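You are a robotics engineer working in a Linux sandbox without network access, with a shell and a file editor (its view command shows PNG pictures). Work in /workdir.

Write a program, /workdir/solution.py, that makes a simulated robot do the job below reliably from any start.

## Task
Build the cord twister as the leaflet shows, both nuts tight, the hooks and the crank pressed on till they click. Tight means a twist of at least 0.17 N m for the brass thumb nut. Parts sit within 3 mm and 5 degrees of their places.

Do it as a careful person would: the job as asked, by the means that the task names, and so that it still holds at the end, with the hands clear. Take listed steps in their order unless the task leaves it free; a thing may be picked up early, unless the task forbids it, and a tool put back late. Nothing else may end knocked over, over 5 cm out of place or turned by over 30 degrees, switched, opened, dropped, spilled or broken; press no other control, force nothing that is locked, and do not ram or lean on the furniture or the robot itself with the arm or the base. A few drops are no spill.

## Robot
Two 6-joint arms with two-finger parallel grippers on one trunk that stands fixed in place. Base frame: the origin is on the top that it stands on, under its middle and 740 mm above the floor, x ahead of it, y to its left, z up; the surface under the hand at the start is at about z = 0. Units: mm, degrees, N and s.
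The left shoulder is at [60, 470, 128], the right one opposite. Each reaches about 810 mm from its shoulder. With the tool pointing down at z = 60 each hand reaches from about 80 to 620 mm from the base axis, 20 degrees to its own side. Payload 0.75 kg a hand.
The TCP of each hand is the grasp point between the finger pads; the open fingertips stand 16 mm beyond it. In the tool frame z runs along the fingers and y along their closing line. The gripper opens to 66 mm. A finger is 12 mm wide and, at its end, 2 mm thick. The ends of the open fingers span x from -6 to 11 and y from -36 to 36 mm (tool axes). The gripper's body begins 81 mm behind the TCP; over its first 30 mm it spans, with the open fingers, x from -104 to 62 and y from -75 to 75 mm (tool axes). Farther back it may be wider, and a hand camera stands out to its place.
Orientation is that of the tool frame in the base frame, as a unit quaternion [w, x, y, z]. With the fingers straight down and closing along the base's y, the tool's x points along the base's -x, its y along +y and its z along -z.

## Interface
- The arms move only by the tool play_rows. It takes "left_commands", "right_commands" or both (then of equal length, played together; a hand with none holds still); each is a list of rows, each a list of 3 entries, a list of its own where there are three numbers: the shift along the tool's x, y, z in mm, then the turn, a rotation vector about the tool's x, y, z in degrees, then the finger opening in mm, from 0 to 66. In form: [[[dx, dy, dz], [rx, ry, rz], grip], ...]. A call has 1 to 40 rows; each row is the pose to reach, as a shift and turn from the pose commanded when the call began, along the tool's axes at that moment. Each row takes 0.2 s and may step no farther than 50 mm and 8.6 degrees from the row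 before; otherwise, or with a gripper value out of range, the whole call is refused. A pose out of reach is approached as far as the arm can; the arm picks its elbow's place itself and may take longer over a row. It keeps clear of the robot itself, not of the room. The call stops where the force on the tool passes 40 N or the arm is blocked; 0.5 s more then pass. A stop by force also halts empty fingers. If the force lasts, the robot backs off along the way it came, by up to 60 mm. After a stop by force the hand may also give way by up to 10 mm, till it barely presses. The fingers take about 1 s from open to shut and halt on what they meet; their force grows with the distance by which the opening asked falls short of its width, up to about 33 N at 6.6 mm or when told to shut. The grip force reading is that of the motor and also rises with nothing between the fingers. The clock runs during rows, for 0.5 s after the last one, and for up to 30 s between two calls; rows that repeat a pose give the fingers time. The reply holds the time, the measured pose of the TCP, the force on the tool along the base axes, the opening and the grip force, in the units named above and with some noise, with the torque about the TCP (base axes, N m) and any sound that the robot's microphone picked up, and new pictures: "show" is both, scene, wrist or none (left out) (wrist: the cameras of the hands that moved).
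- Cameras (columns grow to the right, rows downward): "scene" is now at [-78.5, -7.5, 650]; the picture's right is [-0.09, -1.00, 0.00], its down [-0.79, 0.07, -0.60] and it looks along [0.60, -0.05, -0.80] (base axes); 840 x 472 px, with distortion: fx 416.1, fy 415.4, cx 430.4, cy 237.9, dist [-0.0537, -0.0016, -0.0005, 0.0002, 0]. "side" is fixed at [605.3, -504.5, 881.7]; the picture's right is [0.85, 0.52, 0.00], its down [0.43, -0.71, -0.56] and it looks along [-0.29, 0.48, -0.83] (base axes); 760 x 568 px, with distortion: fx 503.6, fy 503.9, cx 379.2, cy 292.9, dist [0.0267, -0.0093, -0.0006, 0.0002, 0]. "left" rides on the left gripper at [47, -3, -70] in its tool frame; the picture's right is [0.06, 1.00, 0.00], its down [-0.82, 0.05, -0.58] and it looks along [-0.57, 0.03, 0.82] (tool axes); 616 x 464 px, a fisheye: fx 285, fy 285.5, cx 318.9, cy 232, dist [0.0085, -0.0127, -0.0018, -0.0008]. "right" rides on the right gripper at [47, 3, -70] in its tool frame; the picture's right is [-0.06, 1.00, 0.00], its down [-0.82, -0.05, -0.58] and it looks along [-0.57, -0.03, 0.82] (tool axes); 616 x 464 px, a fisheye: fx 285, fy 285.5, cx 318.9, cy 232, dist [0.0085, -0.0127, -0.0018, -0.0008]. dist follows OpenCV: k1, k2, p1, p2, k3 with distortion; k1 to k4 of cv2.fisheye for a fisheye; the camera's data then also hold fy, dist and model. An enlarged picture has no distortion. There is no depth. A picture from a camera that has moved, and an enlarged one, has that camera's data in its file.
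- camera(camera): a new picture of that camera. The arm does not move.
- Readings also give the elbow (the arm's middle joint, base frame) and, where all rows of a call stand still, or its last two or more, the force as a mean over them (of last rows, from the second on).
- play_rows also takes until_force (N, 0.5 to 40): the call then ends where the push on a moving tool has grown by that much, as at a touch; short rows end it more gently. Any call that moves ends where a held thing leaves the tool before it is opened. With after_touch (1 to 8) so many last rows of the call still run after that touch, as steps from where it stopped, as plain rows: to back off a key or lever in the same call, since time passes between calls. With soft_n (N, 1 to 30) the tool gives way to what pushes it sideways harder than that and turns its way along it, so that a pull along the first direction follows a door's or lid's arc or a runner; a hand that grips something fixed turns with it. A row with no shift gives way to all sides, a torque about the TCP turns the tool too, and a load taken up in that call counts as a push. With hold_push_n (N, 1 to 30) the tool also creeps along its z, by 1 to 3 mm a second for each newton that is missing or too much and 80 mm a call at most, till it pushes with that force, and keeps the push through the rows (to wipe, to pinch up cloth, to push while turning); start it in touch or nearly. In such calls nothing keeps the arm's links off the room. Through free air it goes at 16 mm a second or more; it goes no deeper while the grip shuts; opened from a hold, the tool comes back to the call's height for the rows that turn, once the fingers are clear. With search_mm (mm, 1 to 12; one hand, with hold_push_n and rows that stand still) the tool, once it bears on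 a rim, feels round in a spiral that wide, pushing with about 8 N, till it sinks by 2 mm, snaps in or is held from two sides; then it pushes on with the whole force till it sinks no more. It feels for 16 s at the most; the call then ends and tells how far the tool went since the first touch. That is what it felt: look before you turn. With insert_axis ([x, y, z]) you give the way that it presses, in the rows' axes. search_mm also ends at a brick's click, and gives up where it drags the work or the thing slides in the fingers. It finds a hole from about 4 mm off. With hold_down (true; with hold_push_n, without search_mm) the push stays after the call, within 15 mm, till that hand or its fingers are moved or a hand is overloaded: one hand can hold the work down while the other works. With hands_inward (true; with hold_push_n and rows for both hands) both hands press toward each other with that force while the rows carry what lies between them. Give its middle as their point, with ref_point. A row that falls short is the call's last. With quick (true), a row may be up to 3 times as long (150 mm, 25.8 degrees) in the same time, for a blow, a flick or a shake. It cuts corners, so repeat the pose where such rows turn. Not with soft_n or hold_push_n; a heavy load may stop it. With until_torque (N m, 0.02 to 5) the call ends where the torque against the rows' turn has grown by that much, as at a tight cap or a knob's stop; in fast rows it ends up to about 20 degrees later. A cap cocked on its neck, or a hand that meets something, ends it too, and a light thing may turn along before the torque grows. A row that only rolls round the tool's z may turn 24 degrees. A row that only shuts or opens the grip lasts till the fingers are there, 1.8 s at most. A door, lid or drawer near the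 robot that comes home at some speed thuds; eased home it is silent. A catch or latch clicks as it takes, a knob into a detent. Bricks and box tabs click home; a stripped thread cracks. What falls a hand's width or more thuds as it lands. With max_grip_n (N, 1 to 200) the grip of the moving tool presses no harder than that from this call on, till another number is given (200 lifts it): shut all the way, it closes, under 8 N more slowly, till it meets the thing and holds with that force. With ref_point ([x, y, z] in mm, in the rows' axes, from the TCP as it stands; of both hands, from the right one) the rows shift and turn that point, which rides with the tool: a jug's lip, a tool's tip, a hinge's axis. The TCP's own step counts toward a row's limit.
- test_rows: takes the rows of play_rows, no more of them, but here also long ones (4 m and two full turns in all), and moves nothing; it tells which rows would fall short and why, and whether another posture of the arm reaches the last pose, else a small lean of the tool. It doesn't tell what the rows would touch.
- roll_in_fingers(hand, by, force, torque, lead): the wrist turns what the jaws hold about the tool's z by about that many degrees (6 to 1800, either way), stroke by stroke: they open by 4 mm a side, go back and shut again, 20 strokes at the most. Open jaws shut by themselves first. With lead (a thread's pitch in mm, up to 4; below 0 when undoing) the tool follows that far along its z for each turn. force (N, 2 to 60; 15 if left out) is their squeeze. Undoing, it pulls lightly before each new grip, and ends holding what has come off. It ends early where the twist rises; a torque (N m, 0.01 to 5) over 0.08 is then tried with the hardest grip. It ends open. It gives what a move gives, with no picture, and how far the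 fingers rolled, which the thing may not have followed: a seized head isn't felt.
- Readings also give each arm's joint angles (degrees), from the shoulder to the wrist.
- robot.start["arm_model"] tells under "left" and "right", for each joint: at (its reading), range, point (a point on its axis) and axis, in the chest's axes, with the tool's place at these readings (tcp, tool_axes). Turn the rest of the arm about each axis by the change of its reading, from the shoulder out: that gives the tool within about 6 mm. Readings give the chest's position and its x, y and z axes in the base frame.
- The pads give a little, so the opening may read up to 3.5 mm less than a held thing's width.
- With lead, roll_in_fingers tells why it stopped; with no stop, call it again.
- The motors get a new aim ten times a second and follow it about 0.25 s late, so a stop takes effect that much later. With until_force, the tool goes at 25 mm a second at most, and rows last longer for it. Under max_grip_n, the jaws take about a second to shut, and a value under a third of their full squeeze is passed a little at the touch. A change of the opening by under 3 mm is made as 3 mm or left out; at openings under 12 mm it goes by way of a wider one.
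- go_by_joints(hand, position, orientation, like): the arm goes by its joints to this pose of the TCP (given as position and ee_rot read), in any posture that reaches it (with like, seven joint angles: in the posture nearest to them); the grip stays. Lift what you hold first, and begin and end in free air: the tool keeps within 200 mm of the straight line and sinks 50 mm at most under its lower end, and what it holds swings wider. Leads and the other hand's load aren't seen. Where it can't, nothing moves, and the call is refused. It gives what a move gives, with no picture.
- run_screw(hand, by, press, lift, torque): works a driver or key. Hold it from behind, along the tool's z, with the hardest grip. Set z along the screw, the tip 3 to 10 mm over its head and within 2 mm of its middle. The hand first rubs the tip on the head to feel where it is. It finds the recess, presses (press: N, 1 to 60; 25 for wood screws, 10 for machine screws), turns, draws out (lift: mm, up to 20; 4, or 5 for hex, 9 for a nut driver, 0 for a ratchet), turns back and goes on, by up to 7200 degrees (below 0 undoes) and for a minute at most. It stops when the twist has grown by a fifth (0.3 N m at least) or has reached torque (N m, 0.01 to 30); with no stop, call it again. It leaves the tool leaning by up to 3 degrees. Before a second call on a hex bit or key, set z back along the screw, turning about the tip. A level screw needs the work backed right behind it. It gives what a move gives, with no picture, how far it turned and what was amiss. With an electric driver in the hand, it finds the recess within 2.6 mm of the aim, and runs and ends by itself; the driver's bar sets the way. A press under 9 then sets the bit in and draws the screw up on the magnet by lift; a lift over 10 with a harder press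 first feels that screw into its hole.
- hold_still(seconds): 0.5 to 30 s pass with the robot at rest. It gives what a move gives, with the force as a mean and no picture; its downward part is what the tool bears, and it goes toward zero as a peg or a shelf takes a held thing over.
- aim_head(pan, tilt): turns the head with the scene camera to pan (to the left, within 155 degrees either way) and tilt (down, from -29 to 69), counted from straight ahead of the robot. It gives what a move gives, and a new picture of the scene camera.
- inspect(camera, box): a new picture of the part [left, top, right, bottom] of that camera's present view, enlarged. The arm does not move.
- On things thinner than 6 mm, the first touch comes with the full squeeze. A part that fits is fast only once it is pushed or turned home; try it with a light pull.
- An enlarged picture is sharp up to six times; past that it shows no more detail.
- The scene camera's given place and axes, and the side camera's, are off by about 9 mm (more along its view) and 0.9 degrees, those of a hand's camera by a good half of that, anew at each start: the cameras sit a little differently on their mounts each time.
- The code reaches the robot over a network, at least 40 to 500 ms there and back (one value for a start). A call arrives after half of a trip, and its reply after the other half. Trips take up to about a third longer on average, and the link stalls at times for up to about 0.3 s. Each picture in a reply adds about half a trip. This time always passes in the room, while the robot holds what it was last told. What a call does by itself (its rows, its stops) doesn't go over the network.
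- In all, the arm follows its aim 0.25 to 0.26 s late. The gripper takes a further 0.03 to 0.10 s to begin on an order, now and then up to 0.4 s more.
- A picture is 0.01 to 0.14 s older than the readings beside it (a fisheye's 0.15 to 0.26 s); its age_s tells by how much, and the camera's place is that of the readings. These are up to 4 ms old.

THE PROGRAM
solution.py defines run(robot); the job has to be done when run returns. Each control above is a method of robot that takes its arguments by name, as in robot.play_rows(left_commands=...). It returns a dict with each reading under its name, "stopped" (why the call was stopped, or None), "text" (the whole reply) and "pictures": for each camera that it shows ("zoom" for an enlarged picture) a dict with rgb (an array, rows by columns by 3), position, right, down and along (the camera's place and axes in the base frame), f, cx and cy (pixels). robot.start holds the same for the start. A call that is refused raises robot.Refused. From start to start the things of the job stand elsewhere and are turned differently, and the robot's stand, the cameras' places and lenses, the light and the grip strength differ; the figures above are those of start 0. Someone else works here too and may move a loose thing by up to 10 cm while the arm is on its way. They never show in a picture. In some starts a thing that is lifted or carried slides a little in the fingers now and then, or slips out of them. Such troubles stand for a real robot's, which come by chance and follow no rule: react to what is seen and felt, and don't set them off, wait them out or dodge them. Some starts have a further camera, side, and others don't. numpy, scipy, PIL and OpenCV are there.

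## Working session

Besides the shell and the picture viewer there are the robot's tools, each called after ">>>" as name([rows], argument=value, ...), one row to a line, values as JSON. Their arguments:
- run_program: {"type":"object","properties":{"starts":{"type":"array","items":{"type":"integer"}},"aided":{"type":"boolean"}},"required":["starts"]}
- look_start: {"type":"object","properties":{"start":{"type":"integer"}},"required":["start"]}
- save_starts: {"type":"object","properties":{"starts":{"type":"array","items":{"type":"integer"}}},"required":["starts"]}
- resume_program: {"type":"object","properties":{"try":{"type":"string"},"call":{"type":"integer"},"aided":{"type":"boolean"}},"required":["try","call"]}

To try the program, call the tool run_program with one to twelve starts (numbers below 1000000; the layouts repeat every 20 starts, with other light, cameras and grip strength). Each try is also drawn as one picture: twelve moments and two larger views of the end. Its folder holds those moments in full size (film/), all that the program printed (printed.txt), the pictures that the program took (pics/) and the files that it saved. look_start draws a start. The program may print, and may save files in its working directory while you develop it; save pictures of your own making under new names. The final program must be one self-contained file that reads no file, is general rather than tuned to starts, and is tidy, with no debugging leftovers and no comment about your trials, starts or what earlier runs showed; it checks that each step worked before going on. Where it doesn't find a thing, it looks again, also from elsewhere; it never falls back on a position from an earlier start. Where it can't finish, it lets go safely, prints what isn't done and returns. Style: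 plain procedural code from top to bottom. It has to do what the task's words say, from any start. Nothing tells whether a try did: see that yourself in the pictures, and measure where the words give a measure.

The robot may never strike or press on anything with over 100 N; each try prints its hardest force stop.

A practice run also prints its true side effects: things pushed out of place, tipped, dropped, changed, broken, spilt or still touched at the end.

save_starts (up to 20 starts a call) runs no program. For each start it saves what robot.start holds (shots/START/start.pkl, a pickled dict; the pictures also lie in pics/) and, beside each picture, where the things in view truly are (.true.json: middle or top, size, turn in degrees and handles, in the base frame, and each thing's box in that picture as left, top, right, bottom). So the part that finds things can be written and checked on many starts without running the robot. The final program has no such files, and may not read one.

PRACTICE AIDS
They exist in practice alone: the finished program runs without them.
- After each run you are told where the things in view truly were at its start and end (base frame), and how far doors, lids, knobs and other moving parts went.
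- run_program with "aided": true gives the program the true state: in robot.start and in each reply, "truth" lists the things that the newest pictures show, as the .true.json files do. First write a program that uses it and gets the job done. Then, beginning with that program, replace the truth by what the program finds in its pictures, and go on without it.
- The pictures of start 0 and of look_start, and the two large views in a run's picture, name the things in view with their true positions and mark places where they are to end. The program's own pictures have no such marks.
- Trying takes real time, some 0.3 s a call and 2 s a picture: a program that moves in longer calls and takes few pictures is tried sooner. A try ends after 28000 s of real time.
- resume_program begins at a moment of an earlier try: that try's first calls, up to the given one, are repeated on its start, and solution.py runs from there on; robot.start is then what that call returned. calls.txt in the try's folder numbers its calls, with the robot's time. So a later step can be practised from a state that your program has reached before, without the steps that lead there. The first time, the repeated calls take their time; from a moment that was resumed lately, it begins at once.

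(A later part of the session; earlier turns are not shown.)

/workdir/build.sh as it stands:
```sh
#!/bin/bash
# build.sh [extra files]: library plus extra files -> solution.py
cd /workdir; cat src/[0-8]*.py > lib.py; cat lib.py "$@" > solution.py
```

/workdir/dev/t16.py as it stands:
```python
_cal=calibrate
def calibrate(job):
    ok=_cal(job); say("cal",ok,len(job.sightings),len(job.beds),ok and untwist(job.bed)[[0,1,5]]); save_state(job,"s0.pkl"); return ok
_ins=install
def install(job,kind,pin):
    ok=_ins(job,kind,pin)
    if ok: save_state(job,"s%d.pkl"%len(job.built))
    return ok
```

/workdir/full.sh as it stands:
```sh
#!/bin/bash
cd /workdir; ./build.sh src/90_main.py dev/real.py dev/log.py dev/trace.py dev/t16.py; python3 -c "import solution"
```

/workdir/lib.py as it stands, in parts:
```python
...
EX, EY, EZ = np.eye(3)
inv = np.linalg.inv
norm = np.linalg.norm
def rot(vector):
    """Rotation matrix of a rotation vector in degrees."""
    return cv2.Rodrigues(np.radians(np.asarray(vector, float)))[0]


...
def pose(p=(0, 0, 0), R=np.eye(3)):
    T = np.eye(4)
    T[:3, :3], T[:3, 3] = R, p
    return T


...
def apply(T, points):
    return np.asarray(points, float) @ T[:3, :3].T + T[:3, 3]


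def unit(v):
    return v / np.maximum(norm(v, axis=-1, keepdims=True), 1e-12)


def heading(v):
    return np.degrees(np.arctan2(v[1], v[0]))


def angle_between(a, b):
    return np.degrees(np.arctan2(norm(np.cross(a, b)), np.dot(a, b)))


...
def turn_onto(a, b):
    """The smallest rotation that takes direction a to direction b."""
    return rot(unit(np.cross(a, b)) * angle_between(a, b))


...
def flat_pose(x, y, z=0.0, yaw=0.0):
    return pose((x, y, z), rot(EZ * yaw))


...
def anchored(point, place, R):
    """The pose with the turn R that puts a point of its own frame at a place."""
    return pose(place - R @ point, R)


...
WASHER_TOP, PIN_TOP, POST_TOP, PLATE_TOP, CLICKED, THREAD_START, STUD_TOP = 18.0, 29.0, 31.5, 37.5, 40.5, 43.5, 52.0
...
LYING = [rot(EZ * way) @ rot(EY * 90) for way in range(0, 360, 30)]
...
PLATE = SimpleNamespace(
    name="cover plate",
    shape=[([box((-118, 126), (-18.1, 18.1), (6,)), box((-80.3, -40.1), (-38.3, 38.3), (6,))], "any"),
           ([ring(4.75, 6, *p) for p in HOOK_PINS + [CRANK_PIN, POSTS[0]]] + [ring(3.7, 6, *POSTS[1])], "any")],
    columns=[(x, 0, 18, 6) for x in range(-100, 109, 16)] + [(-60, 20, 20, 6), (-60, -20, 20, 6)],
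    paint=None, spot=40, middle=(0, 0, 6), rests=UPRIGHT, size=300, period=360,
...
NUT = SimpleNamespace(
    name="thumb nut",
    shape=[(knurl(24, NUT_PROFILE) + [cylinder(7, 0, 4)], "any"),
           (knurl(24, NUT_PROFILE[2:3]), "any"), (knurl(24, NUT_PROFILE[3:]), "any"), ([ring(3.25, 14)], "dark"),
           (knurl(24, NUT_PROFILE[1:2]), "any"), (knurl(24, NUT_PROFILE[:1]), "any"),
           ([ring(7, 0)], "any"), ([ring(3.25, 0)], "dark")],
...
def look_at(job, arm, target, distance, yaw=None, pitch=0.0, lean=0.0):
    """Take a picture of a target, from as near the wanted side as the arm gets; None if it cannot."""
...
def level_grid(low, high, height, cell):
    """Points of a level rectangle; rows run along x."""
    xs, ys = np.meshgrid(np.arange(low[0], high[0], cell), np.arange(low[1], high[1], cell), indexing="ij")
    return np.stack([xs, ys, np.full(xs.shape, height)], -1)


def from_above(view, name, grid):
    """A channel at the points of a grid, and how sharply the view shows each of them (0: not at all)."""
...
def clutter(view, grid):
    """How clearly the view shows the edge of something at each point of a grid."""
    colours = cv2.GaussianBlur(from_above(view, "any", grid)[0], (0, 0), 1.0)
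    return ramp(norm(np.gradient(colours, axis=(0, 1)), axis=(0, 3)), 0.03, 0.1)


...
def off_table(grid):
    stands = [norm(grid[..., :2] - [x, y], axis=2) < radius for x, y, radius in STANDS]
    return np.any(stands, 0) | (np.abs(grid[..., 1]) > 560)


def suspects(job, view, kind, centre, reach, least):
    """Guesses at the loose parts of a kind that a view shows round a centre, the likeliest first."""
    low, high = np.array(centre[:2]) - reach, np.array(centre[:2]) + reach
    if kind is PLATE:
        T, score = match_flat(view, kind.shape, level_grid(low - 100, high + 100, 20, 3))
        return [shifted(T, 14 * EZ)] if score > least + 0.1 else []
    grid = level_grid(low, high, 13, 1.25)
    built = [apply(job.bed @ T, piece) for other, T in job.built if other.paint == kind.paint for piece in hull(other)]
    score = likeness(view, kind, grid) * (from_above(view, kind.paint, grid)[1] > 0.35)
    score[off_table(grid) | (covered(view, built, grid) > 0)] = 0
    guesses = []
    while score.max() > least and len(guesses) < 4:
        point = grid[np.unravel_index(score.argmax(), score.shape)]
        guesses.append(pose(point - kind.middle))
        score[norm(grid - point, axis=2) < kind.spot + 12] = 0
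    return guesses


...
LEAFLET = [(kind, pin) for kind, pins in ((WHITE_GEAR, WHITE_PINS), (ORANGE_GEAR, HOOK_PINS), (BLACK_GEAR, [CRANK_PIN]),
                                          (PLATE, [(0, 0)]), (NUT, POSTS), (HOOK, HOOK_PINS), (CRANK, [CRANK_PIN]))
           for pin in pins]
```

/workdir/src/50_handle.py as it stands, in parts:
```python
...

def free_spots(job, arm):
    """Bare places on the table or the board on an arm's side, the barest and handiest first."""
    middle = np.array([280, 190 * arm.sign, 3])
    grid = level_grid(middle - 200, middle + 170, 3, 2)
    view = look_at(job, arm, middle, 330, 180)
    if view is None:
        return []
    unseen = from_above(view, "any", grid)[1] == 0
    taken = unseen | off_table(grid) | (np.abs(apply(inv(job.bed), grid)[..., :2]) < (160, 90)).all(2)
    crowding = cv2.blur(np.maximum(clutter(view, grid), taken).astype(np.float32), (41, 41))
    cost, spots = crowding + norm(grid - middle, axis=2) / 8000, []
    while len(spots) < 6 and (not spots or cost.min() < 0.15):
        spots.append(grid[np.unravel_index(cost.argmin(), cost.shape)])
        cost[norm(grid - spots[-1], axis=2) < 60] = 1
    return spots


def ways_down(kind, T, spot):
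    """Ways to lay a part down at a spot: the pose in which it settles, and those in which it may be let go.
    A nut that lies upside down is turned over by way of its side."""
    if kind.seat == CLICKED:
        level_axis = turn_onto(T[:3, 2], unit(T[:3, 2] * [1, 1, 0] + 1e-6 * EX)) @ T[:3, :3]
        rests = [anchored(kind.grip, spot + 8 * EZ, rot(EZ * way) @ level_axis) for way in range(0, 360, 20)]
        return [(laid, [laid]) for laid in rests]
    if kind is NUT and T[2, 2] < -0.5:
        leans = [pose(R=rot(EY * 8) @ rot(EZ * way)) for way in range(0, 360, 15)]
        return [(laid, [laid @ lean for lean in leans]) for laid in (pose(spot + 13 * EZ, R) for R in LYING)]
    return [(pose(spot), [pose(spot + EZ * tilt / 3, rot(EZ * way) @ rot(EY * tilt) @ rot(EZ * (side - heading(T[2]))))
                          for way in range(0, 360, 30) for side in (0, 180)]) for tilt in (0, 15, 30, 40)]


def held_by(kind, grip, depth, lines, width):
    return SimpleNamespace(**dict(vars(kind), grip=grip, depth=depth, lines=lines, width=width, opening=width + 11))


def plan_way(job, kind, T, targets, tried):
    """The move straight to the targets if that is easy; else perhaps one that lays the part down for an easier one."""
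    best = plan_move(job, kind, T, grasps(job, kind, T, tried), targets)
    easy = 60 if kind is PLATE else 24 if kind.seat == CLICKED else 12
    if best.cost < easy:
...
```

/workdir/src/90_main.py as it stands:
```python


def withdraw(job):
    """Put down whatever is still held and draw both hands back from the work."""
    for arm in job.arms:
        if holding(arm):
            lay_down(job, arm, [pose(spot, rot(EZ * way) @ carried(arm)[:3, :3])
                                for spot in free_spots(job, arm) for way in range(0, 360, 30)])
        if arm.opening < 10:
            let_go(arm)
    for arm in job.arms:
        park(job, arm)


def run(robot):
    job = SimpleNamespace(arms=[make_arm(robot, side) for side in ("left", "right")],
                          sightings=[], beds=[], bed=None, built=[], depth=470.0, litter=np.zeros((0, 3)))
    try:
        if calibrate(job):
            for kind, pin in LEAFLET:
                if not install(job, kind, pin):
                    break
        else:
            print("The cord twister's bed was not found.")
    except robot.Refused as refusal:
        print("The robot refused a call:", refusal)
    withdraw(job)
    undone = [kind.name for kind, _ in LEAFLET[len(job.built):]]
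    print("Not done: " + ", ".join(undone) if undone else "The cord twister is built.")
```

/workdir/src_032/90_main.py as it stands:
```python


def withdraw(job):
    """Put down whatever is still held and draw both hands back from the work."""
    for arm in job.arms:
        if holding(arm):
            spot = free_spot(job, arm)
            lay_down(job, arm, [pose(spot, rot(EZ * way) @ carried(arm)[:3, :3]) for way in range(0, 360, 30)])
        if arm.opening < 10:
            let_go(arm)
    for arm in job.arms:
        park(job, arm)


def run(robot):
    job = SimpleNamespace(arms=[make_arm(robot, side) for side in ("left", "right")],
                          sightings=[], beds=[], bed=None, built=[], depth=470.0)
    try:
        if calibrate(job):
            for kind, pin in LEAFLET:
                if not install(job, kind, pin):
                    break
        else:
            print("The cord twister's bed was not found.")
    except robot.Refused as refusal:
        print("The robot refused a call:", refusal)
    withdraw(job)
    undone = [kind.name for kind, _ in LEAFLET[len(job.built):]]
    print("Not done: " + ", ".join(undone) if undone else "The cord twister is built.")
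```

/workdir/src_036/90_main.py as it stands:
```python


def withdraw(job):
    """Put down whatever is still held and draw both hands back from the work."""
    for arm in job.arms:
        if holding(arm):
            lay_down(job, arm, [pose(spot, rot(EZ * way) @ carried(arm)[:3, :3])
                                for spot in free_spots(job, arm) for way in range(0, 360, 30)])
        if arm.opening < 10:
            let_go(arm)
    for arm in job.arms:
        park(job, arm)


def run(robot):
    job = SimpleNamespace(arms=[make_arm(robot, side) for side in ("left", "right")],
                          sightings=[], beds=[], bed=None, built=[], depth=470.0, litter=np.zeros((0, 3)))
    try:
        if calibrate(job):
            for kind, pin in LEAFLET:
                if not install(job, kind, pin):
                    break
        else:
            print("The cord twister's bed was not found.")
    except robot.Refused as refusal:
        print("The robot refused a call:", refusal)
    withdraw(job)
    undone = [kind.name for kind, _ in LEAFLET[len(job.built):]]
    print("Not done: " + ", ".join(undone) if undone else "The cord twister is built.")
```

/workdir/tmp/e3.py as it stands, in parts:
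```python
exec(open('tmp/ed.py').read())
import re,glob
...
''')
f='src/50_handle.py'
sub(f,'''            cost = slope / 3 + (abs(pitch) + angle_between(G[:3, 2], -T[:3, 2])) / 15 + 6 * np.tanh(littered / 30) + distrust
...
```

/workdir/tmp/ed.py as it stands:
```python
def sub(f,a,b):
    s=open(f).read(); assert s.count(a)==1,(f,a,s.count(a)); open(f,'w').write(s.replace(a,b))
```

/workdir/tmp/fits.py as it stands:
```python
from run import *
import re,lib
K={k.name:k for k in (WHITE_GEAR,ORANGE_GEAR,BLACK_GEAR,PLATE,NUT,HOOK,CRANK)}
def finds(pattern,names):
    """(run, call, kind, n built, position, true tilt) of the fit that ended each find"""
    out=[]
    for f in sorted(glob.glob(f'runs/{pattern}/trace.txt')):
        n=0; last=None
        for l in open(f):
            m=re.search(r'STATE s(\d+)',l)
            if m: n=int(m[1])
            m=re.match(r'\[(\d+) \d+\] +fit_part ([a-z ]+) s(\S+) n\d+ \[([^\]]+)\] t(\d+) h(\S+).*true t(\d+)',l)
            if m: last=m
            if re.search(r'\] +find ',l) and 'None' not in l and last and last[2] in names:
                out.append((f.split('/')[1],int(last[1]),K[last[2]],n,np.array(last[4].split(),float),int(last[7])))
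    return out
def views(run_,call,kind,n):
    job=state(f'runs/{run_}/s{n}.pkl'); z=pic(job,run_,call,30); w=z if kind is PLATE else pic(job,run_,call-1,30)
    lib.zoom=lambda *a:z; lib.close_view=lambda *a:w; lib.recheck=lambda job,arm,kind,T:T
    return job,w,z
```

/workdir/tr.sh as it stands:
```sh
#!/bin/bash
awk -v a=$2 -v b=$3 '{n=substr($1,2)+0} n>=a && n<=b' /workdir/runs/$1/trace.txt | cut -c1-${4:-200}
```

```bash
cd /workdir && cat > tmp/e4.py <<'EOF'
exec(open('tmp/ed.py').read())
f='src/50_handle.py'
sub(f,'''    """Bare places on the table or the board on an arm's side, the barest and handiest first."""
''','''    """Bare places on the table or the board on an arm's side, the barest and handiest first; notes the taken ones."""
''')
sub(f,'''    unseen = from_above(view, "any", grid)[1] == 0
    taken = unseen | off_table(grid) | (np.abs(apply(inv(job.bed), grid)[..., :2]) < (160, 90)).all(2)
    crowding = cv2.blur(np.maximum(clutter(view, grid), taken).astype(np.float32), (41, 41))
    cost, spots = crowding + norm(grid - middle, axis=2) / 8000, []
''','''    unseen = from_above(view, "any", grid)[1] == 0
    by_bed = (np.abs(apply(inv(job.bed), grid)[..., :2]) < (160, 90)).all(2)
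    taken = np.maximum(clutter(view, grid), unseen | by_bed | off_table(grid)).astype(np.float32)
    job.taken = grid[taken > 0.5]
    cost, spots = cv2.blur(taken, (41, 41)) + norm(grid - middle, axis=2) / 8000, []
    cost[(np.abs(grid - middle + 15)[..., :2] > 185).any(2)] += 1
''')
sub(f,'level_grid(middle - 200, middle + 170, 3, 2)','level_grid(middle - 320, middle + 320, 3, 2)')
sub(f,'''        cost[norm(grid - spots[-1], axis=2) < 60] = 1
''','''        cost[norm(grid - spots[-1], axis=2) < 60] += 1
''')
sub(f,'''    if kind is NUT and T[2, 2] < -0.5:
''','''    if kind is PLATE:
        return [(laid, [laid]) for laid in (flat_pose(*spot, way) for way in range(0, 360, 30))]
    if kind is NUT and T[2, 2] < -0.5:
''')
EOF
sed -n '/^def ways_down/,/^# ---.*taking/p' src/50_handle.py; grep -h -A12 "find cover plate" runs/035_start{28,38,39}/trace.txt | grep -E "find|plan_way" | cut -c1-150
```

```text
def ways_down(kind, T, spot):
    """Ways to lay a part down at a spot: the pose in which it settles, and those in which it may be let go.
    A nut that lies upside down is turned over by way of its side."""
    if kind.seat == CLICKED:
        level_axis = turn_onto(T[:3, 2], unit(T[:3, 2] * [1, 1, 0] + 1e-6 * EX)) @ T[:3, :3]
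        rests = [anchored(kind.grip, spot + 8 * EZ, rot(EZ * way) @ level_axis) for way in range(0, 360, 20)]
        return [(laid, [laid]) for laid in rests]
    if kind is NUT and T[2, 2] < -0.5:
        leans = [pose(R=rot(EY * 8) @ rot(EZ * way)) for way in range(0, 360, 15)]
        return [(laid, [laid @ lean for lean in leans]) for laid in (pose(spot + 13 * EZ, R) for R in LYING)]
    return [(pose(spot), [pose(spot + EZ * tilt / 3, rot(EZ * way) @ rot(EY * tilt) @ rot(EZ * (side - heading(T[2]))))
                          for way in range(0, 360, 30) for side in (0, 180)]) for tilt in (0, 15, 30, 40)]


def held_by(kind, grip, depth, lines, width):
    return SimpleNamespace(**dict(vars(kind), grip=grip, depth=depth, lines=lines, width=width, opening=width + 11))


def plan_way(job, kind, T, targets, tried):
    """The move straight to the targets if that is easy; else perhaps one that lays the part down for an easier one."""
    best = plan_move(job, kind, T, grasps(job, kind, T, tried), targets)
    easy = 60 if kind is PLATE else 24 if kind.seat == CLICKED else 12
    if best.cost < easy:
        return best
    holds = [kind] + [held_by(kind, *hold) for hold in SPARE_HOLDS[kind.name]]
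    options = [grasps(job, hold, T, tried, steep=True) for hold in holds]
    arms = sorted(job.arms, key=lambda arm: -arm.sign * T[1, 3])
    for spot in (spot for arm in arms for spot in free_spots(job, arm)):
        for settled, rests in ways_down(kind, T, spot):
            onward = 3 + angle_between(settled[:3, 2], rests[0][:3, 2]) / 3
            onward += plan_move(job, kind, settled, grasps(job, kind, settled), targets, best.cost - onward).cost
            for rank, hold in enumerate(holds if onward < best.cost else ()):
                plan = plan_move(job, hold, T, options[rank], rests, best.cost - onward)
                plan.cost += onward + 3 * rank
                best = min(best, plan, key=lambda option: option.cost)
        if best.targets is not targets and best.cost < easy + 6:
            break
    return best


# ---------------------------------------------------------------- taking and placing
[476 1868]  find cover plate [ 306.7 -389.3   14.5] t1 h-1
[476 1868]  plan_way 7.2 right yaw179 pitch-0 q[ 20.  -3. 136.  -1.  46.  14.]
[498 1940]  find cover plate [ 289.  -232.7   16.6] t8 h-3
[498 1940]  plan_way 10.9 right yaw177 pitch-0 q[ 47.   7. 122.  -1.  49.  43.]
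[406 1466]  find cover plate [ 317.3 -390.9   18.5] t1 h-0
[406 1466]  plan_way 6.9 right yaw180 pitch-0 q[ 17.  -2. 135.  -2.  50.  19.]
[429 1543]  find cover plate [ 309.  -328.     9.8] t0 h6
[429 1544]  plan_way 4.6 right yaw186 pitch-0 q[ 30.   2. 132.  -2.  48.  25.]
[456 1655]  find cover plate [ 366.5 -344.1   14.5] t1 h1
[456 1656]  plan_way 7.3 right yaw181 pitch-0 q[ 22.   8. 121.   1.  52.  22.]
[478 1725]  find cover plate [ 359.2 -285.3   11.1] t2 h33
[478 1725]  plan_way 6.0 right yaw213 pitch-0 q[ 32.  12. 117.   1.  53.  -1.]
```

```bash
cd /workdir && grep -h -A1 "find cover plate" runs/03[4-6]_*/trace.txt | grep -E "plan_way" | awk '{print $4}' | sort -n | tr '\n' ' '; cat > tmp/e4.py <<'EOF'
exec(open('tmp/ed.py').read())
f='src/50_handle.py'
s=open(f).read()
a,b=s.index('def free_spots'),s.index('def held_by')
s=s[:a]+'''def free_spots(job, arm):
    """Bare places on the table or the board on an arm's side, the barest and handiest first. Notes what is taken."""
    middle = np.array([280, 190 * arm.sign, 3])
    grid = level_grid(middle - 300, middle + 300, 3, 2)
    view = look_at(job, arm, middle, 330, 180)
    if view is None:
        return []
    unseen = from_above(view, "any", grid)[1] == 0
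    by_bed = (np.abs(apply(inv(job.bed), grid)[..., :2]) < (160, 90)).all(2)
    taken = np.maximum(clutter(view, grid), unseen | by_bed | off_table(grid)).astype(np.float32)
    job.taken, spots = grid[taken > 0.5], []
    cost = cv2.blur(taken, (41, 41)) + norm(grid - middle, axis=2) / 8000
    cost[(np.abs(grid - middle)[..., :2] > (170, 200)).any(2)] = 2
    while len(spots) < 6 and (not spots or cost.min() < 0.15):
        spots.append(grid[np.unravel_index(cost.argmin(), cost.shape)])
        cost[norm(grid - spots[-1], axis=2) < 60] = 2
    return spots


def ways_down(job, kind, T, spot):
    """Ways to lay a part down at a spot: a cost, the pose in which it settles, and those in which it may be let go.
    A nut that lies upside down is turned over by way of its side."""
    if kind.seat == CLICKED:
        level_axis = turn_onto(T[:3, 2], unit(T[:3, 2] * [1, 1, 0] + 1e-6 * EX)) @ T[:3, :3]
        rests = [anchored(kind.grip, spot + 8 * EZ, rot(EZ * way) @ level_axis) for way in range(0, 360, 20)]
        return [(3, laid, [laid]) for laid in rests]
    if kind is PLATE:
        rests = [flat_pose(*spot, way) for way in range(0, 360, 30)]
        return [(3 + (np.abs(apply(inv(laid), job.taken)[:, :2]) < (135, 42)).all(1).sum() / 30, laid, [laid])
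                for laid in rests]
    if kind is NUT and T[2, 2] < -0.5:
        leans = [pose(R=rot(EY * 8) @ rot(EZ * way)) for way in range(0, 360, 15)]
        return [(6, laid, [laid @ lean for lean in leans]) for laid in (pose(spot + 13 * EZ, R) for R in LYING)]
    return [(3 + tilt / 3, pose(spot),
             [pose(spot + EZ * tilt / 3, rot(EZ * way) @ rot(EY * tilt) @ rot(EZ * (side - heading(T[2]))))
              for way in range(0, 360, 30) for side in (0, 180)]) for tilt in (0, 15, 30, 40)]


'''+s[b:]
open(f,'w').write(s)
sub(f,'''        for settled, rests in ways_down(kind, T, spot):
            onward = 3 + angle_between(settled[:3, 2], rests[0][:3, 2]) / 3
''','''        for onward, settled, rests in ways_down(job, kind, T, spot):
''')
sub(f,'easy = 60 if kind is PLATE else 24 if kind.seat == CLICKED else 12','easy = 24 if kind is PLATE or kind.seat == CLICKED else 12')
sub('src/90_main.py','''("left", "right")],
                          sightings=[], beds=[], bed=None, built=[], depth=470.0, litter=np.zeros((0, 3)))''','''("left", "right")], sightings=[], beds=[], bed=None,
                          built=[], depth=470.0, litter=np.zeros((0, 3)), taken=np.zeros((0, 3)))''')
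EOF
python3 tmp/e4.py; grep "STATE s6" runs/036_start6[1-6]/trace.txt runs/03[34]_*/trace.txt | cut -c1-80; grep -H "\] cal True" runs/03[34]_*/trace.txt | grep "35[0-9]\."
```

```text
1.8 2.0 2.0 2.1 2.2 2.7 3.8 4.6 5.4 6.0 6.1 6.3 6.4 6.6 6.6 6.9 6.9 7.0 7.1 7.2 7.2 7.3 7.3 7.4 7.4 7.4 7.5 7.5 7.6 8.4 8.5 9.7 9.8 10.9 12.1 runs/036_start61/trace.txt:[322 1361] STATE s6.pkl at call 322
runs/036_start62/trace.txt:[315 1149] STATE s6.pkl at call 315
runs/036_start63/trace.txt:[348 1343] STATE s6.pkl at call 348
runs/036_start64/trace.txt:[324 1161] STATE s6.pkl at call 324
runs/036_start65/trace.txt:[371 1530] STATE s6.pkl at call 371
runs/036_start66/trace.txt:[334 1219] STATE s6.pkl at call 334
runs/033_start21/trace.txt:[314 1101] STATE s6.pkl at call 314
runs/033_start22/trace.txt:[332 1296] STATE s6.pkl at call 332
runs/033_start30/trace.txt:[336 1171] STATE s6.pkl at call 336
runs/033_start31/trace.txt:[355 1392] STATE s6.pkl at call 355
runs/033_start32/trace.txt:[336 1123] STATE s6.pkl at call 336
runs/033_start33/trace.txt:[322 1185] STATE s6.pkl at call 322
runs/033_start34/trace.txt:[315 1114] STATE s6.pkl at call 315
runs/033_start35/trace.txt:[330 1192] STATE s6.pkl at call 330
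runs/033_start36/trace.txt:[362 1401] STATE s6.pkl at call 362
runs/033_start37/trace.txt:[351 1241] STATE s6.pkl at call 351
runs/034_start20/trace.txt:[314 1263] STATE s6.pkl at call 314
runs/034_start23/trace.txt:[339 1263] STATE s6.pkl at call 339
runs/034_start24/trace.txt:[324 1223] STATE s6.pkl at call 324
runs/034_start39/trace.txt:[323 1198] STATE s6.pkl at call 323
runs/034_start41/trace.txt:[329 1354] STATE s6.pkl at call 329
runs/034_start42/trace.txt:[354 1291] STATE s6.pkl at call 354
runs/034_start51/trace.txt:[322 1225] STATE s6.pkl at call 322
runs/034_start52/trace.txt:[333 1222] STATE s6.pkl at call 333
runs/034_start56/trace.txt:[343 1328] STATE s6.pkl at call 343
runs/033_start32/trace.txt:[72 223] cal True 17 1 [358.2  74.6  21.6]
runs/033_start35/trace.txt:[71 212] cal True 17 1 [353.1   6.7 154.4]
runs/034_start52/trace.txt:[70 231] cal True 16 1 [357.   73.7  21.5]
```

```bash
cd /workdir && cat > dev/t18.py <<'EOF'
_pm=plan_move
def plan_move(job,kind,T,options,targets,*a):
    if abs(targets[0][2,3]-POST_TOP)<1: options=[o for o in options if o[1].side=="left"]
    return _pm(job,kind,T,options,targets,*a)
LEAFLET[:]=[(PLATE,(0,0))]
EOF
cat dev/real.py; ./build.sh src/90_main.py dev/real.py dev/log.py dev/trace.py dev/t16.py dev/t18.py; python3 -c "import solution"; grep -H "\] cal True" runs/03[34]_*/trace.txt | grep -E " (5|6|7)[0-9]\.[0-9] " | cut -c1-90
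```

```text
main=run
runs/033_start31/trace.txt:[70 231] cal True 18 1 [325.2  60.5 174.4]
runs/033_start32/trace.txt:[72 223] cal True 17 1 [358.2  74.6  21.6]
runs/033_start34/trace.txt:[70 231] cal True 17 1 [278.1  52.2  -3.7]
runs/034_start51/trace.txt:[72 244] cal True 18 1 [324.9  60.9 174.5]
runs/034_start52/trace.txt:[70 231] cal True 16 1 [357.   73.7  21.5]
```

>>> run_program(starts=[52,61,36,39], aided=true)

```text
start 52: the program ran to its end; ended at 297 s after 138 calls; force stops 0; side effects: none; picture: runs/037_start52/film.png
truly, at the start (base frame, mm): cord twister bed middle [360.0, 76.0, 26.0], turned 22.0 degrees; plain white gear middle [438.0, 214.0, 12.0], turned -8.0 degrees; plain white gear middle [470.0, 397.0, 12.0], turned 171.0 degrees; orange hook gear middle [369.0, 439.0, 23.0], turned 81.0 degrees; orange hook gear middle [313.0, 219.0, 23.0], turned -156.0 degrees; orange hook gear middle [312.0, 327.0, 23.0], turned 130.0 degrees; large black gear middle [380.0, 362.0, 23.0], turned -79.0 degrees; cover plate middle [350.0, -350.0, 17.0], turned -6.0 degrees; brass thumb nut middle [490.0, -135.0, 7.0], turned -93.0 degrees; brass thumb nut middle [331.0, -225.0, 13.0], turned -81.0 degrees; red hook middle [435.0, -262.0, 14.0], turned -82.0 degrees; red hook middle [387.0, -173.0, 14.0], turned -178.0 degrees; red hook middle [334.0, -183.0, 14.0], turned 27.0 degrees; black crank middle [252.0, -144.0, 12.0], turned 139.0 degrees; parts board middle [365.0, 325.0, 7.0], turned -90.0 degrees; leaflet middle [624.0, 66.0, 133.0], turned -89.0 degrees
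truly, at the end (base frame, mm): cord twister bed middle [360.0, 76.0, 26.0], turned 22.0 degrees; plain white gear middle [438.0, 214.0, 12.0], turned -8.0 degrees; plain white gear middle [470.0, 397.0, 12.0], turned 171.0 degrees; orange hook gear middle [369.0, 439.0, 23.0], turned 81.0 degrees; orange hook gear middle [313.0, 219.0, 23.0], turned -156.0 degrees; orange hook gear middle [312.0, 327.0, 23.0], turned 130.0 degrees; large black gear middle [380.0, 362.0, 23.0], turned -79.0 degrees; cover plate middle [362.0, 78.0, 34.0], turned 22.0 degrees; brass thumb nut middle [490.0, -135.0, 7.0], turned -93.0 degrees; brass thumb nut middle [331.0, -225.0, 13.0], turned -81.0 degrees; red hook middle [435.0, -262.0, 14.0], turned -82.0 degrees; red hook middle [387.0, -173.0, 14.0], turned -178.0 degrees; red hook middle [334.0, -183.0, 14.0], turned 27.0 degrees; black crank middle [252.0, -144.0, 12.0], turned 139.0 degrees; parts board middle [365.0, 325.0, 7.0], turned -90.0 degrees; parts board middle [357.0, -280.0, 10.0], turned -96.0 degrees
The cord twister is built.

start 61: the program ran to its end; ended at 342 s after 136 calls; force stops 0; side effects: none; picture: runs/037_start61/film.png
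truly, at the start (base frame, mm): cord twister bed middle [376.0, 97.0, 26.0], turned -90.0 degrees; plain white gear middle [338.0, 393.0, 12.0], turned -58.0 degrees; plain white gear middle [413.0, 354.0, 12.0], turned -169.0 degrees; orange hook gear middle [476.0, 486.0, 23.0], turned 94.0 degrees; orange hook gear middle [412.0, 473.0, 23.0], turned 140.0 degrees; orange hook gear middle [345.0, 474.0, 23.0], turned 41.0 degrees; large black gear middle [303.0, 313.0, 23.0], turned 165.0 degrees; cover plate middle [365.0, -285.0, 17.0], turned 0.0 degrees; brass thumb nut middle [377.0, -207.0, 13.0], turned -23.0 degrees; brass thumb nut middle [331.0, -128.0, 13.0], turned -98.0 degrees; red hook middle [432.0, -89.0, 8.0], turned -50.0 degrees; red hook middle [371.0, -141.0, 14.0], turned 88.0 degrees; red hook middle [366.0, -83.0, 8.0], turned 92.0 degrees; black crank middle [287.0, -85.0, 11.0], turned -29.0 degrees; parts board middle [365.0, -215.0, 10.0], turned -90.0 degrees; parts board middle [365.0, 375.0, 7.0], turned -90.0 degrees
truly, at the end (base frame, mm): cord twister bed middle [376.0, 97.0, 26.0], turned -90.0 degrees; plain white gear middle [338.0, 393.0, 12.0], turned -58.0 degrees; plain white gear middle [413.0, 354.0, 12.0], turned -169.0 degrees; orange hook gear middle [476.0, 486.0, 23.0], turned 94.0 degrees; orange hook gear middle [412.0, 473.0, 23.0], turned 140.0 degrees; orange hook gear middle [345.0, 474.0, 23.0], turned 41.0 degrees; large black gear middle [303.0, 313.0, 23.0], turned 165.0 degrees; cover plate middle [375.0, 94.0, 34.0], turned -90.0 degrees; brass thumb nut middle [377.0, -207.0, 13.0], turned -23.0 degrees; brass thumb nut middle [331.0, -128.0, 13.0], turned -98.0 degrees; red hook middle [432.0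, -89.0, 8.0], turned -50.0 degrees; red hook middle [371.0, -141.0, 14.0], turned 88.0 degrees; red hook middle [366.0, -83.0, 8.0], turned 92.0 degrees; black crank middle [287.0, -84.0, 11.0], turned -29.0 degrees; parts board middle [365.0, 375.0, 7.0], turned -90.0 degrees; yellow t-shirt middle [362.0, 691.0, 32.0], its own corners (two of the hem, then the upper outer ends) [[441.0, 696.0, 1.0], [369.0, 687.0, 1.0], [312.0, 789.0, 1.0], [417.0, 614.0, 1.0]], the middle of its top edge [278.0, 714.0, 5.0], 20% lying open
The cord twister is built.

start 36: the program ran to its end; ended at 346 s after 147 calls; force stops 0; side effects: none; picture: runs/037_start36/film.png
truly, at the start (base frame, mm): cord twister bed middle [309.0, 32.0, 26.0], turned -1.0 degrees; plain white gear middle [359.0, 351.0, 12.0], turned -169.0 degrees; plain white gear middle [408.0, 503.0, 10.0], turned -83.0 degrees; orange hook gear middle [250.0, 353.0, 23.0], turned -23.0 degrees; orange hook gear middle [377.0, 271.0, 23.0], turned -163.0 degrees; orange hook gear middle [435.0, 242.0, 20.0], turned -179.0 degrees; large black gear middle [309.0, 244.0, 21.0], turned 38.0 degrees; cover plate middle [282.0, -298.0, 17.0], turned -1.0 degrees; brass thumb nut middle [275.0, -181.0, 13.0], turned -161.0 degrees; brass thumb nut middle [363.0, -211.0, 13.0], turned -27.0 degrees; red hook middle [484.0, -171.0, 8.0], turned -79.0 degrees; red hook middle [388.0, -123.0, 14.0], turned -116.0 degrees; red hook middle [402.0, -198.0, 14.0], turned 101.0 degrees; black crank middle [165.0, -108.0, 16.0], turned -147.0 degrees; parts board middle [283.0, -228.0, 10.0], turned -91.0 degrees; parts board middle [315.0, 375.0, 7.0], turned -90.0 degrees
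truly, at the end (base frame, mm): cord twister bed middle [309.0, 32.0, 26.0], turned -1.0 degrees; plain white gear middle [359.0, 351.0, 12.0], turned -169.0 degrees; plain white gear middle [408.0, 503.0, 10.0], turned -83.0 degrees; orange hook gear middle [250.0, 353.0, 23.0], turned -23.0 degrees; orange hook gear middle [377.0, 271.0, 23.0], turned -163.0 degrees; orange hook gear middle [435.0, 242.0, 20.0], turned -179.0 degrees; large black gear middle [309.0, 244.0, 21.0], turned 38.0 degrees; cover plate middle [314.0, 31.0, 34.0], turned -1.0 degrees; brass thumb nut middle [275.0, -181.0, 13.0], turned -161.0 degrees; brass thumb nut middle [363.0, -211.0, 13.0], turned -27.0 degrees; red hook middle [484.0, -171.0, 8.0], turned -79.0 degrees; red hook middle [388.0, -123.0, 14.0], turned -116.0 degrees; red hook middle [402.0, -198.0, 14.0], turned 101.0 degrees; black crank middle [165.0, -108.0, 16.0], turned -147.0 degrees; parts board middle [315.0, 375.0, 7.0], turned -90.0 degrees; parts board middle [283.0, -228.0, 10.0], turned -91.0 degrees
The cord twister is built.

start 39: the program ran to its end; ended at 294 s after 145 calls; force stops 0; side effects: none; picture: runs/037_start39/film.png
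truly, at the start (base frame, mm): cord twister bed middle [317.0, 0.0, 26.0], turned 165.0 degrees; plain white gear middle [300.0, 405.0, 12.0], turned -58.0 degrees; plain white gear middle [317.0, 296.0, 12.0], turned 130.0 degrees; orange hook gear middle [467.0, 458.0, 23.0], turned -143.0 degrees; orange hook gear middle [471.0, 331.0, 23.0], turned -141.0 degrees; orange hook gear middle [381.0, 210.0, 20.0], turned -67.0 degrees; large black gear middle [377.0, 459.0, 23.0], turned 170.0 degrees; cover plate middle [367.0, -341.0, 17.0], turned 1.0 degrees; brass thumb nut middle [429.0, -133.0, 7.0], turned -36.0 degrees; brass thumb nut middle [515.0, -247.0, 9.0], turned 77.0 degrees; red hook middle [355.0, -262.0, 14.0], turned -62.0 degrees; red hook middle [476.0, -96.0, 8.0], turned 85.0 degrees; red hook middle [365.0, -139.0, 10.0], turned 177.0 degrees; black crank middle [260.0, -216.0, 14.0], turned 29.0 degrees; parts board middle [366.0, -271.0, 10.0], turned -89.0 degrees; leaflet middle [631.0, 70.0, 133.0], turned -89.0 degrees
truly, at the end (base frame, mm): cord twister bed middle [317.0, 0.0, 26.0], turned 165.0 degrees; plain white gear middle [300.0, 405.0, 12.0], turned -58.0 degrees; plain white gear middle [317.0, 296.0, 12.0], turned 130.0 degrees; orange hook gear middle [467.0, 458.0, 23.0], turned -143.0 degrees; orange hook gear middle [471.0, 331.0, 23.0], turned -141.0 degrees; orange hook gear middle [383.0, 210.0, 20.0], turned -67.0 degrees; large black gear middle [377.0, 459.0, 23.0], turned 170.0 degrees; cover plate middle [314.0, 0.0, 34.0], turned 165.0 degrees; brass thumb nut middle [429.0, -133.0, 7.0], turned -36.0 degrees; brass thumb nut middle [515.0, -247.0, 9.0], turned 77.0 degrees; red hook middle [355.0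, -262.0, 14.0], turned -62.0 degrees; red hook middle [476.0, -96.0, 8.0], turned 85.0 degrees; red hook middle [365.0, -139.0, 10.0], turned 177.0 degrees; black crank middle [260.0, -216.0, 14.0], turned 29.0 degrees; parts board middle [360.0, 346.0, 7.0], turned -93.0 degrees; yellow t-shirt middle [362.0, 641.0, 32.0], its own corners (two of the hem, then the upper outer ends) [[441.0, 645.0, 1.0], [369.0, 637.0, 1.0], [313.0, 739.0, 1.0], [417.0, 564.0, 1.0]], the middle of its top edge [278.0, 664.0, 5.0], 20% lying open
The cord twister is built.
```

```bash
cd /workdir; for s in 52 61 36; do grep -E "plan_way|free_spots|press 4|lower|MOVED" runs/037_start$s/trace.txt | cut -c1-160; done; ./tr.sh 037_start39 72 150 180
```

```text
[81 122]   free_spots [[314, -100], [378, -108], [194, -74], [438, -98], [386, -262], [268, -260]]
[85 133]   free_spots [[202, 156], [280, 390], [374, 258], [276, 268], [170, 336], [178, -10]]
[85 136]  plan_way 34.9 right yaw174 pitch-0 q[ 23.   4. 127.   0.  48.  28.] RELAY to [ 314. -100.    3.] t0 h0
[101 165]  lower True off 2.1
[102 169]  press 4 [ 313.  -104.4    8.9] t3 h-1 F[ 0.2 -1.2  7. ] 
[107 177]  plan_way 14.1 left yaw-0 pitch-20 q[ 73.  56.  41. -20.  71. 104.]
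[130 214]   lower True off 0.7
[82 141]   free_spots [[212, -38], [220, -390], [324, -390], [248, 10], [176, 10], [438, -180]]
[82 141]  plan_way 25.7 right yaw180 pitch-0 q[ 33.  11. 118.  -2.  49.  35.] RELAY to [212. -38.   3.] t0 h90
[95 171]  lower True off 0.8
[96 176]  press 4 [210.8 -43.6   7.7] t3 h90 F[-0.3  1.7  7.4] 
[101 183]  plan_way 8.2 left yaw91 pitch-0 q[75. 44. 63. -4. 74. 11.]
[127 240]   lower True off -3.3
[82 143]   free_spots [[218, -390], [332, -156], [278, -390]]
[86 152]   free_spots [[252, 172], [312, 164], [372, 162], [200, 202], [242, 302]]
[86 155]  plan_way HOLD35.2 75.2 right yaw178 pitch-30 q[ 26.  20. 110.  13.  76.  18.] RELAY to [312. 164.   3.] t0 h-150
[106 196]  lower False off 3.5
[107 199]  press 4 [314.3 161.   10.4] t2 h-150 F[-1.6 -6.6  4.9] 
[113 209]  plan_way 10.5 left yaw30 pitch-0 q[ 49.  19. 105.   4.  57. 100.]
[138 261]   lower True off -0.2
[72 108] cal True 18 1 [322.6  -2.8 164.5]
[72 108] STATE s0.pkl at call 72
[80 119]   fit_part cover plate s0.98 n254 [ 366.6 -344.3   14.9] t0 h1 | err [ 3.6 -3.2  0.9] true t0 y1.0
[80 119]  find cover plate [ 366.6 -344.3   14.9] t0 h1
[83 123]   free_spots [[202, -110], [176, -336], [434, -234], [372, -206]]
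[87 132]   free_spots [[262, 170], [202, 174], [376, 134], [436, 134], [322, 162], [174, 338]]
[87 136]  plan_way 76.2 right yaw1 pitch38 q[  16.   30.   95.   11.   93. -167.] RELAY to [262. 170.   3.] t0 h-150
[98 154]   reach_round s0.96 n457 moved [-0.1 -0.  -0.3] grip-in-hand [-0.3  0.8 -5.3] F[ 1.2  0.3 -1.5]
[100 157]  pick True w35.8
[105 179]  lower True off 0.8
[106 193]  press 4 [261.2 166.6   7.5] t2 h-150 F[ -3.4 -19.5   5.1] 
[111 205]     >> lag right [72. 35. 54.  1. 68.  0.] [ 0.   1.   1.9 -0.3 -1.5  0.5]
[111 205]  fit_part cover plate s0.96 n292 [258.1 164.7   4.2] t2 h-149 | err [ 5.7 -2.4  1.1] true t2 y-149.0
[111 205]  plan_way 6.2 left yaw211 pitch-0 q[ 56.  14. 115.  -1.  53. -87.]
[124 224]   reach_round s0.90 n405 moved [-0.3  0.9 -0. ] grip-in-hand [ 0.3  0.1 -4.9] F[ 1.5 -1.8 -1.7]
[126 232]  pick True w35.3
[130 239]   load s0.90 n394 [ 0.4  0.1 -5. ] turn [-1.5 -0.  -0. ] [324.   -0.9  83.7] t1 h165 | err [ 4.1 -2.   0.7] true t2 y165.0
[134 251]   load s0.89 n391 [ 0.4  0.1 -5. ] turn [ 0.   0.1 -0. ] [322.7  -4.   59.9] t1 h164 | err [ 4.8 -1.9  0.9] true t1 y165.0
[137 255]   lower True off 0.2
[138 259]   press 5 [323.   -3.5  34.4] t1 h165 F[-0.2  0.2  4.7] 
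[138 259]  put_on True
[143 264]     >> lag left [ 61.  40.  35.  -1. 104.  -0.] [-0.1 -0.3  4.2 -0.  -2.6 -0.3]
[143 264]  fit_part cover plate s0.98 n282 [323.1  -4.1  31.3] t0 h165 | err [ 5.2 -3.   0.3] true t0 y165.0
[143 264] bring ==== cover plate [-0.9  1.1 31.3] t0 h0
[143 264] STATE s1.pkl at call 143
```

```bash
cd /workdir && ./full.sh
```

```text
(no output)
```

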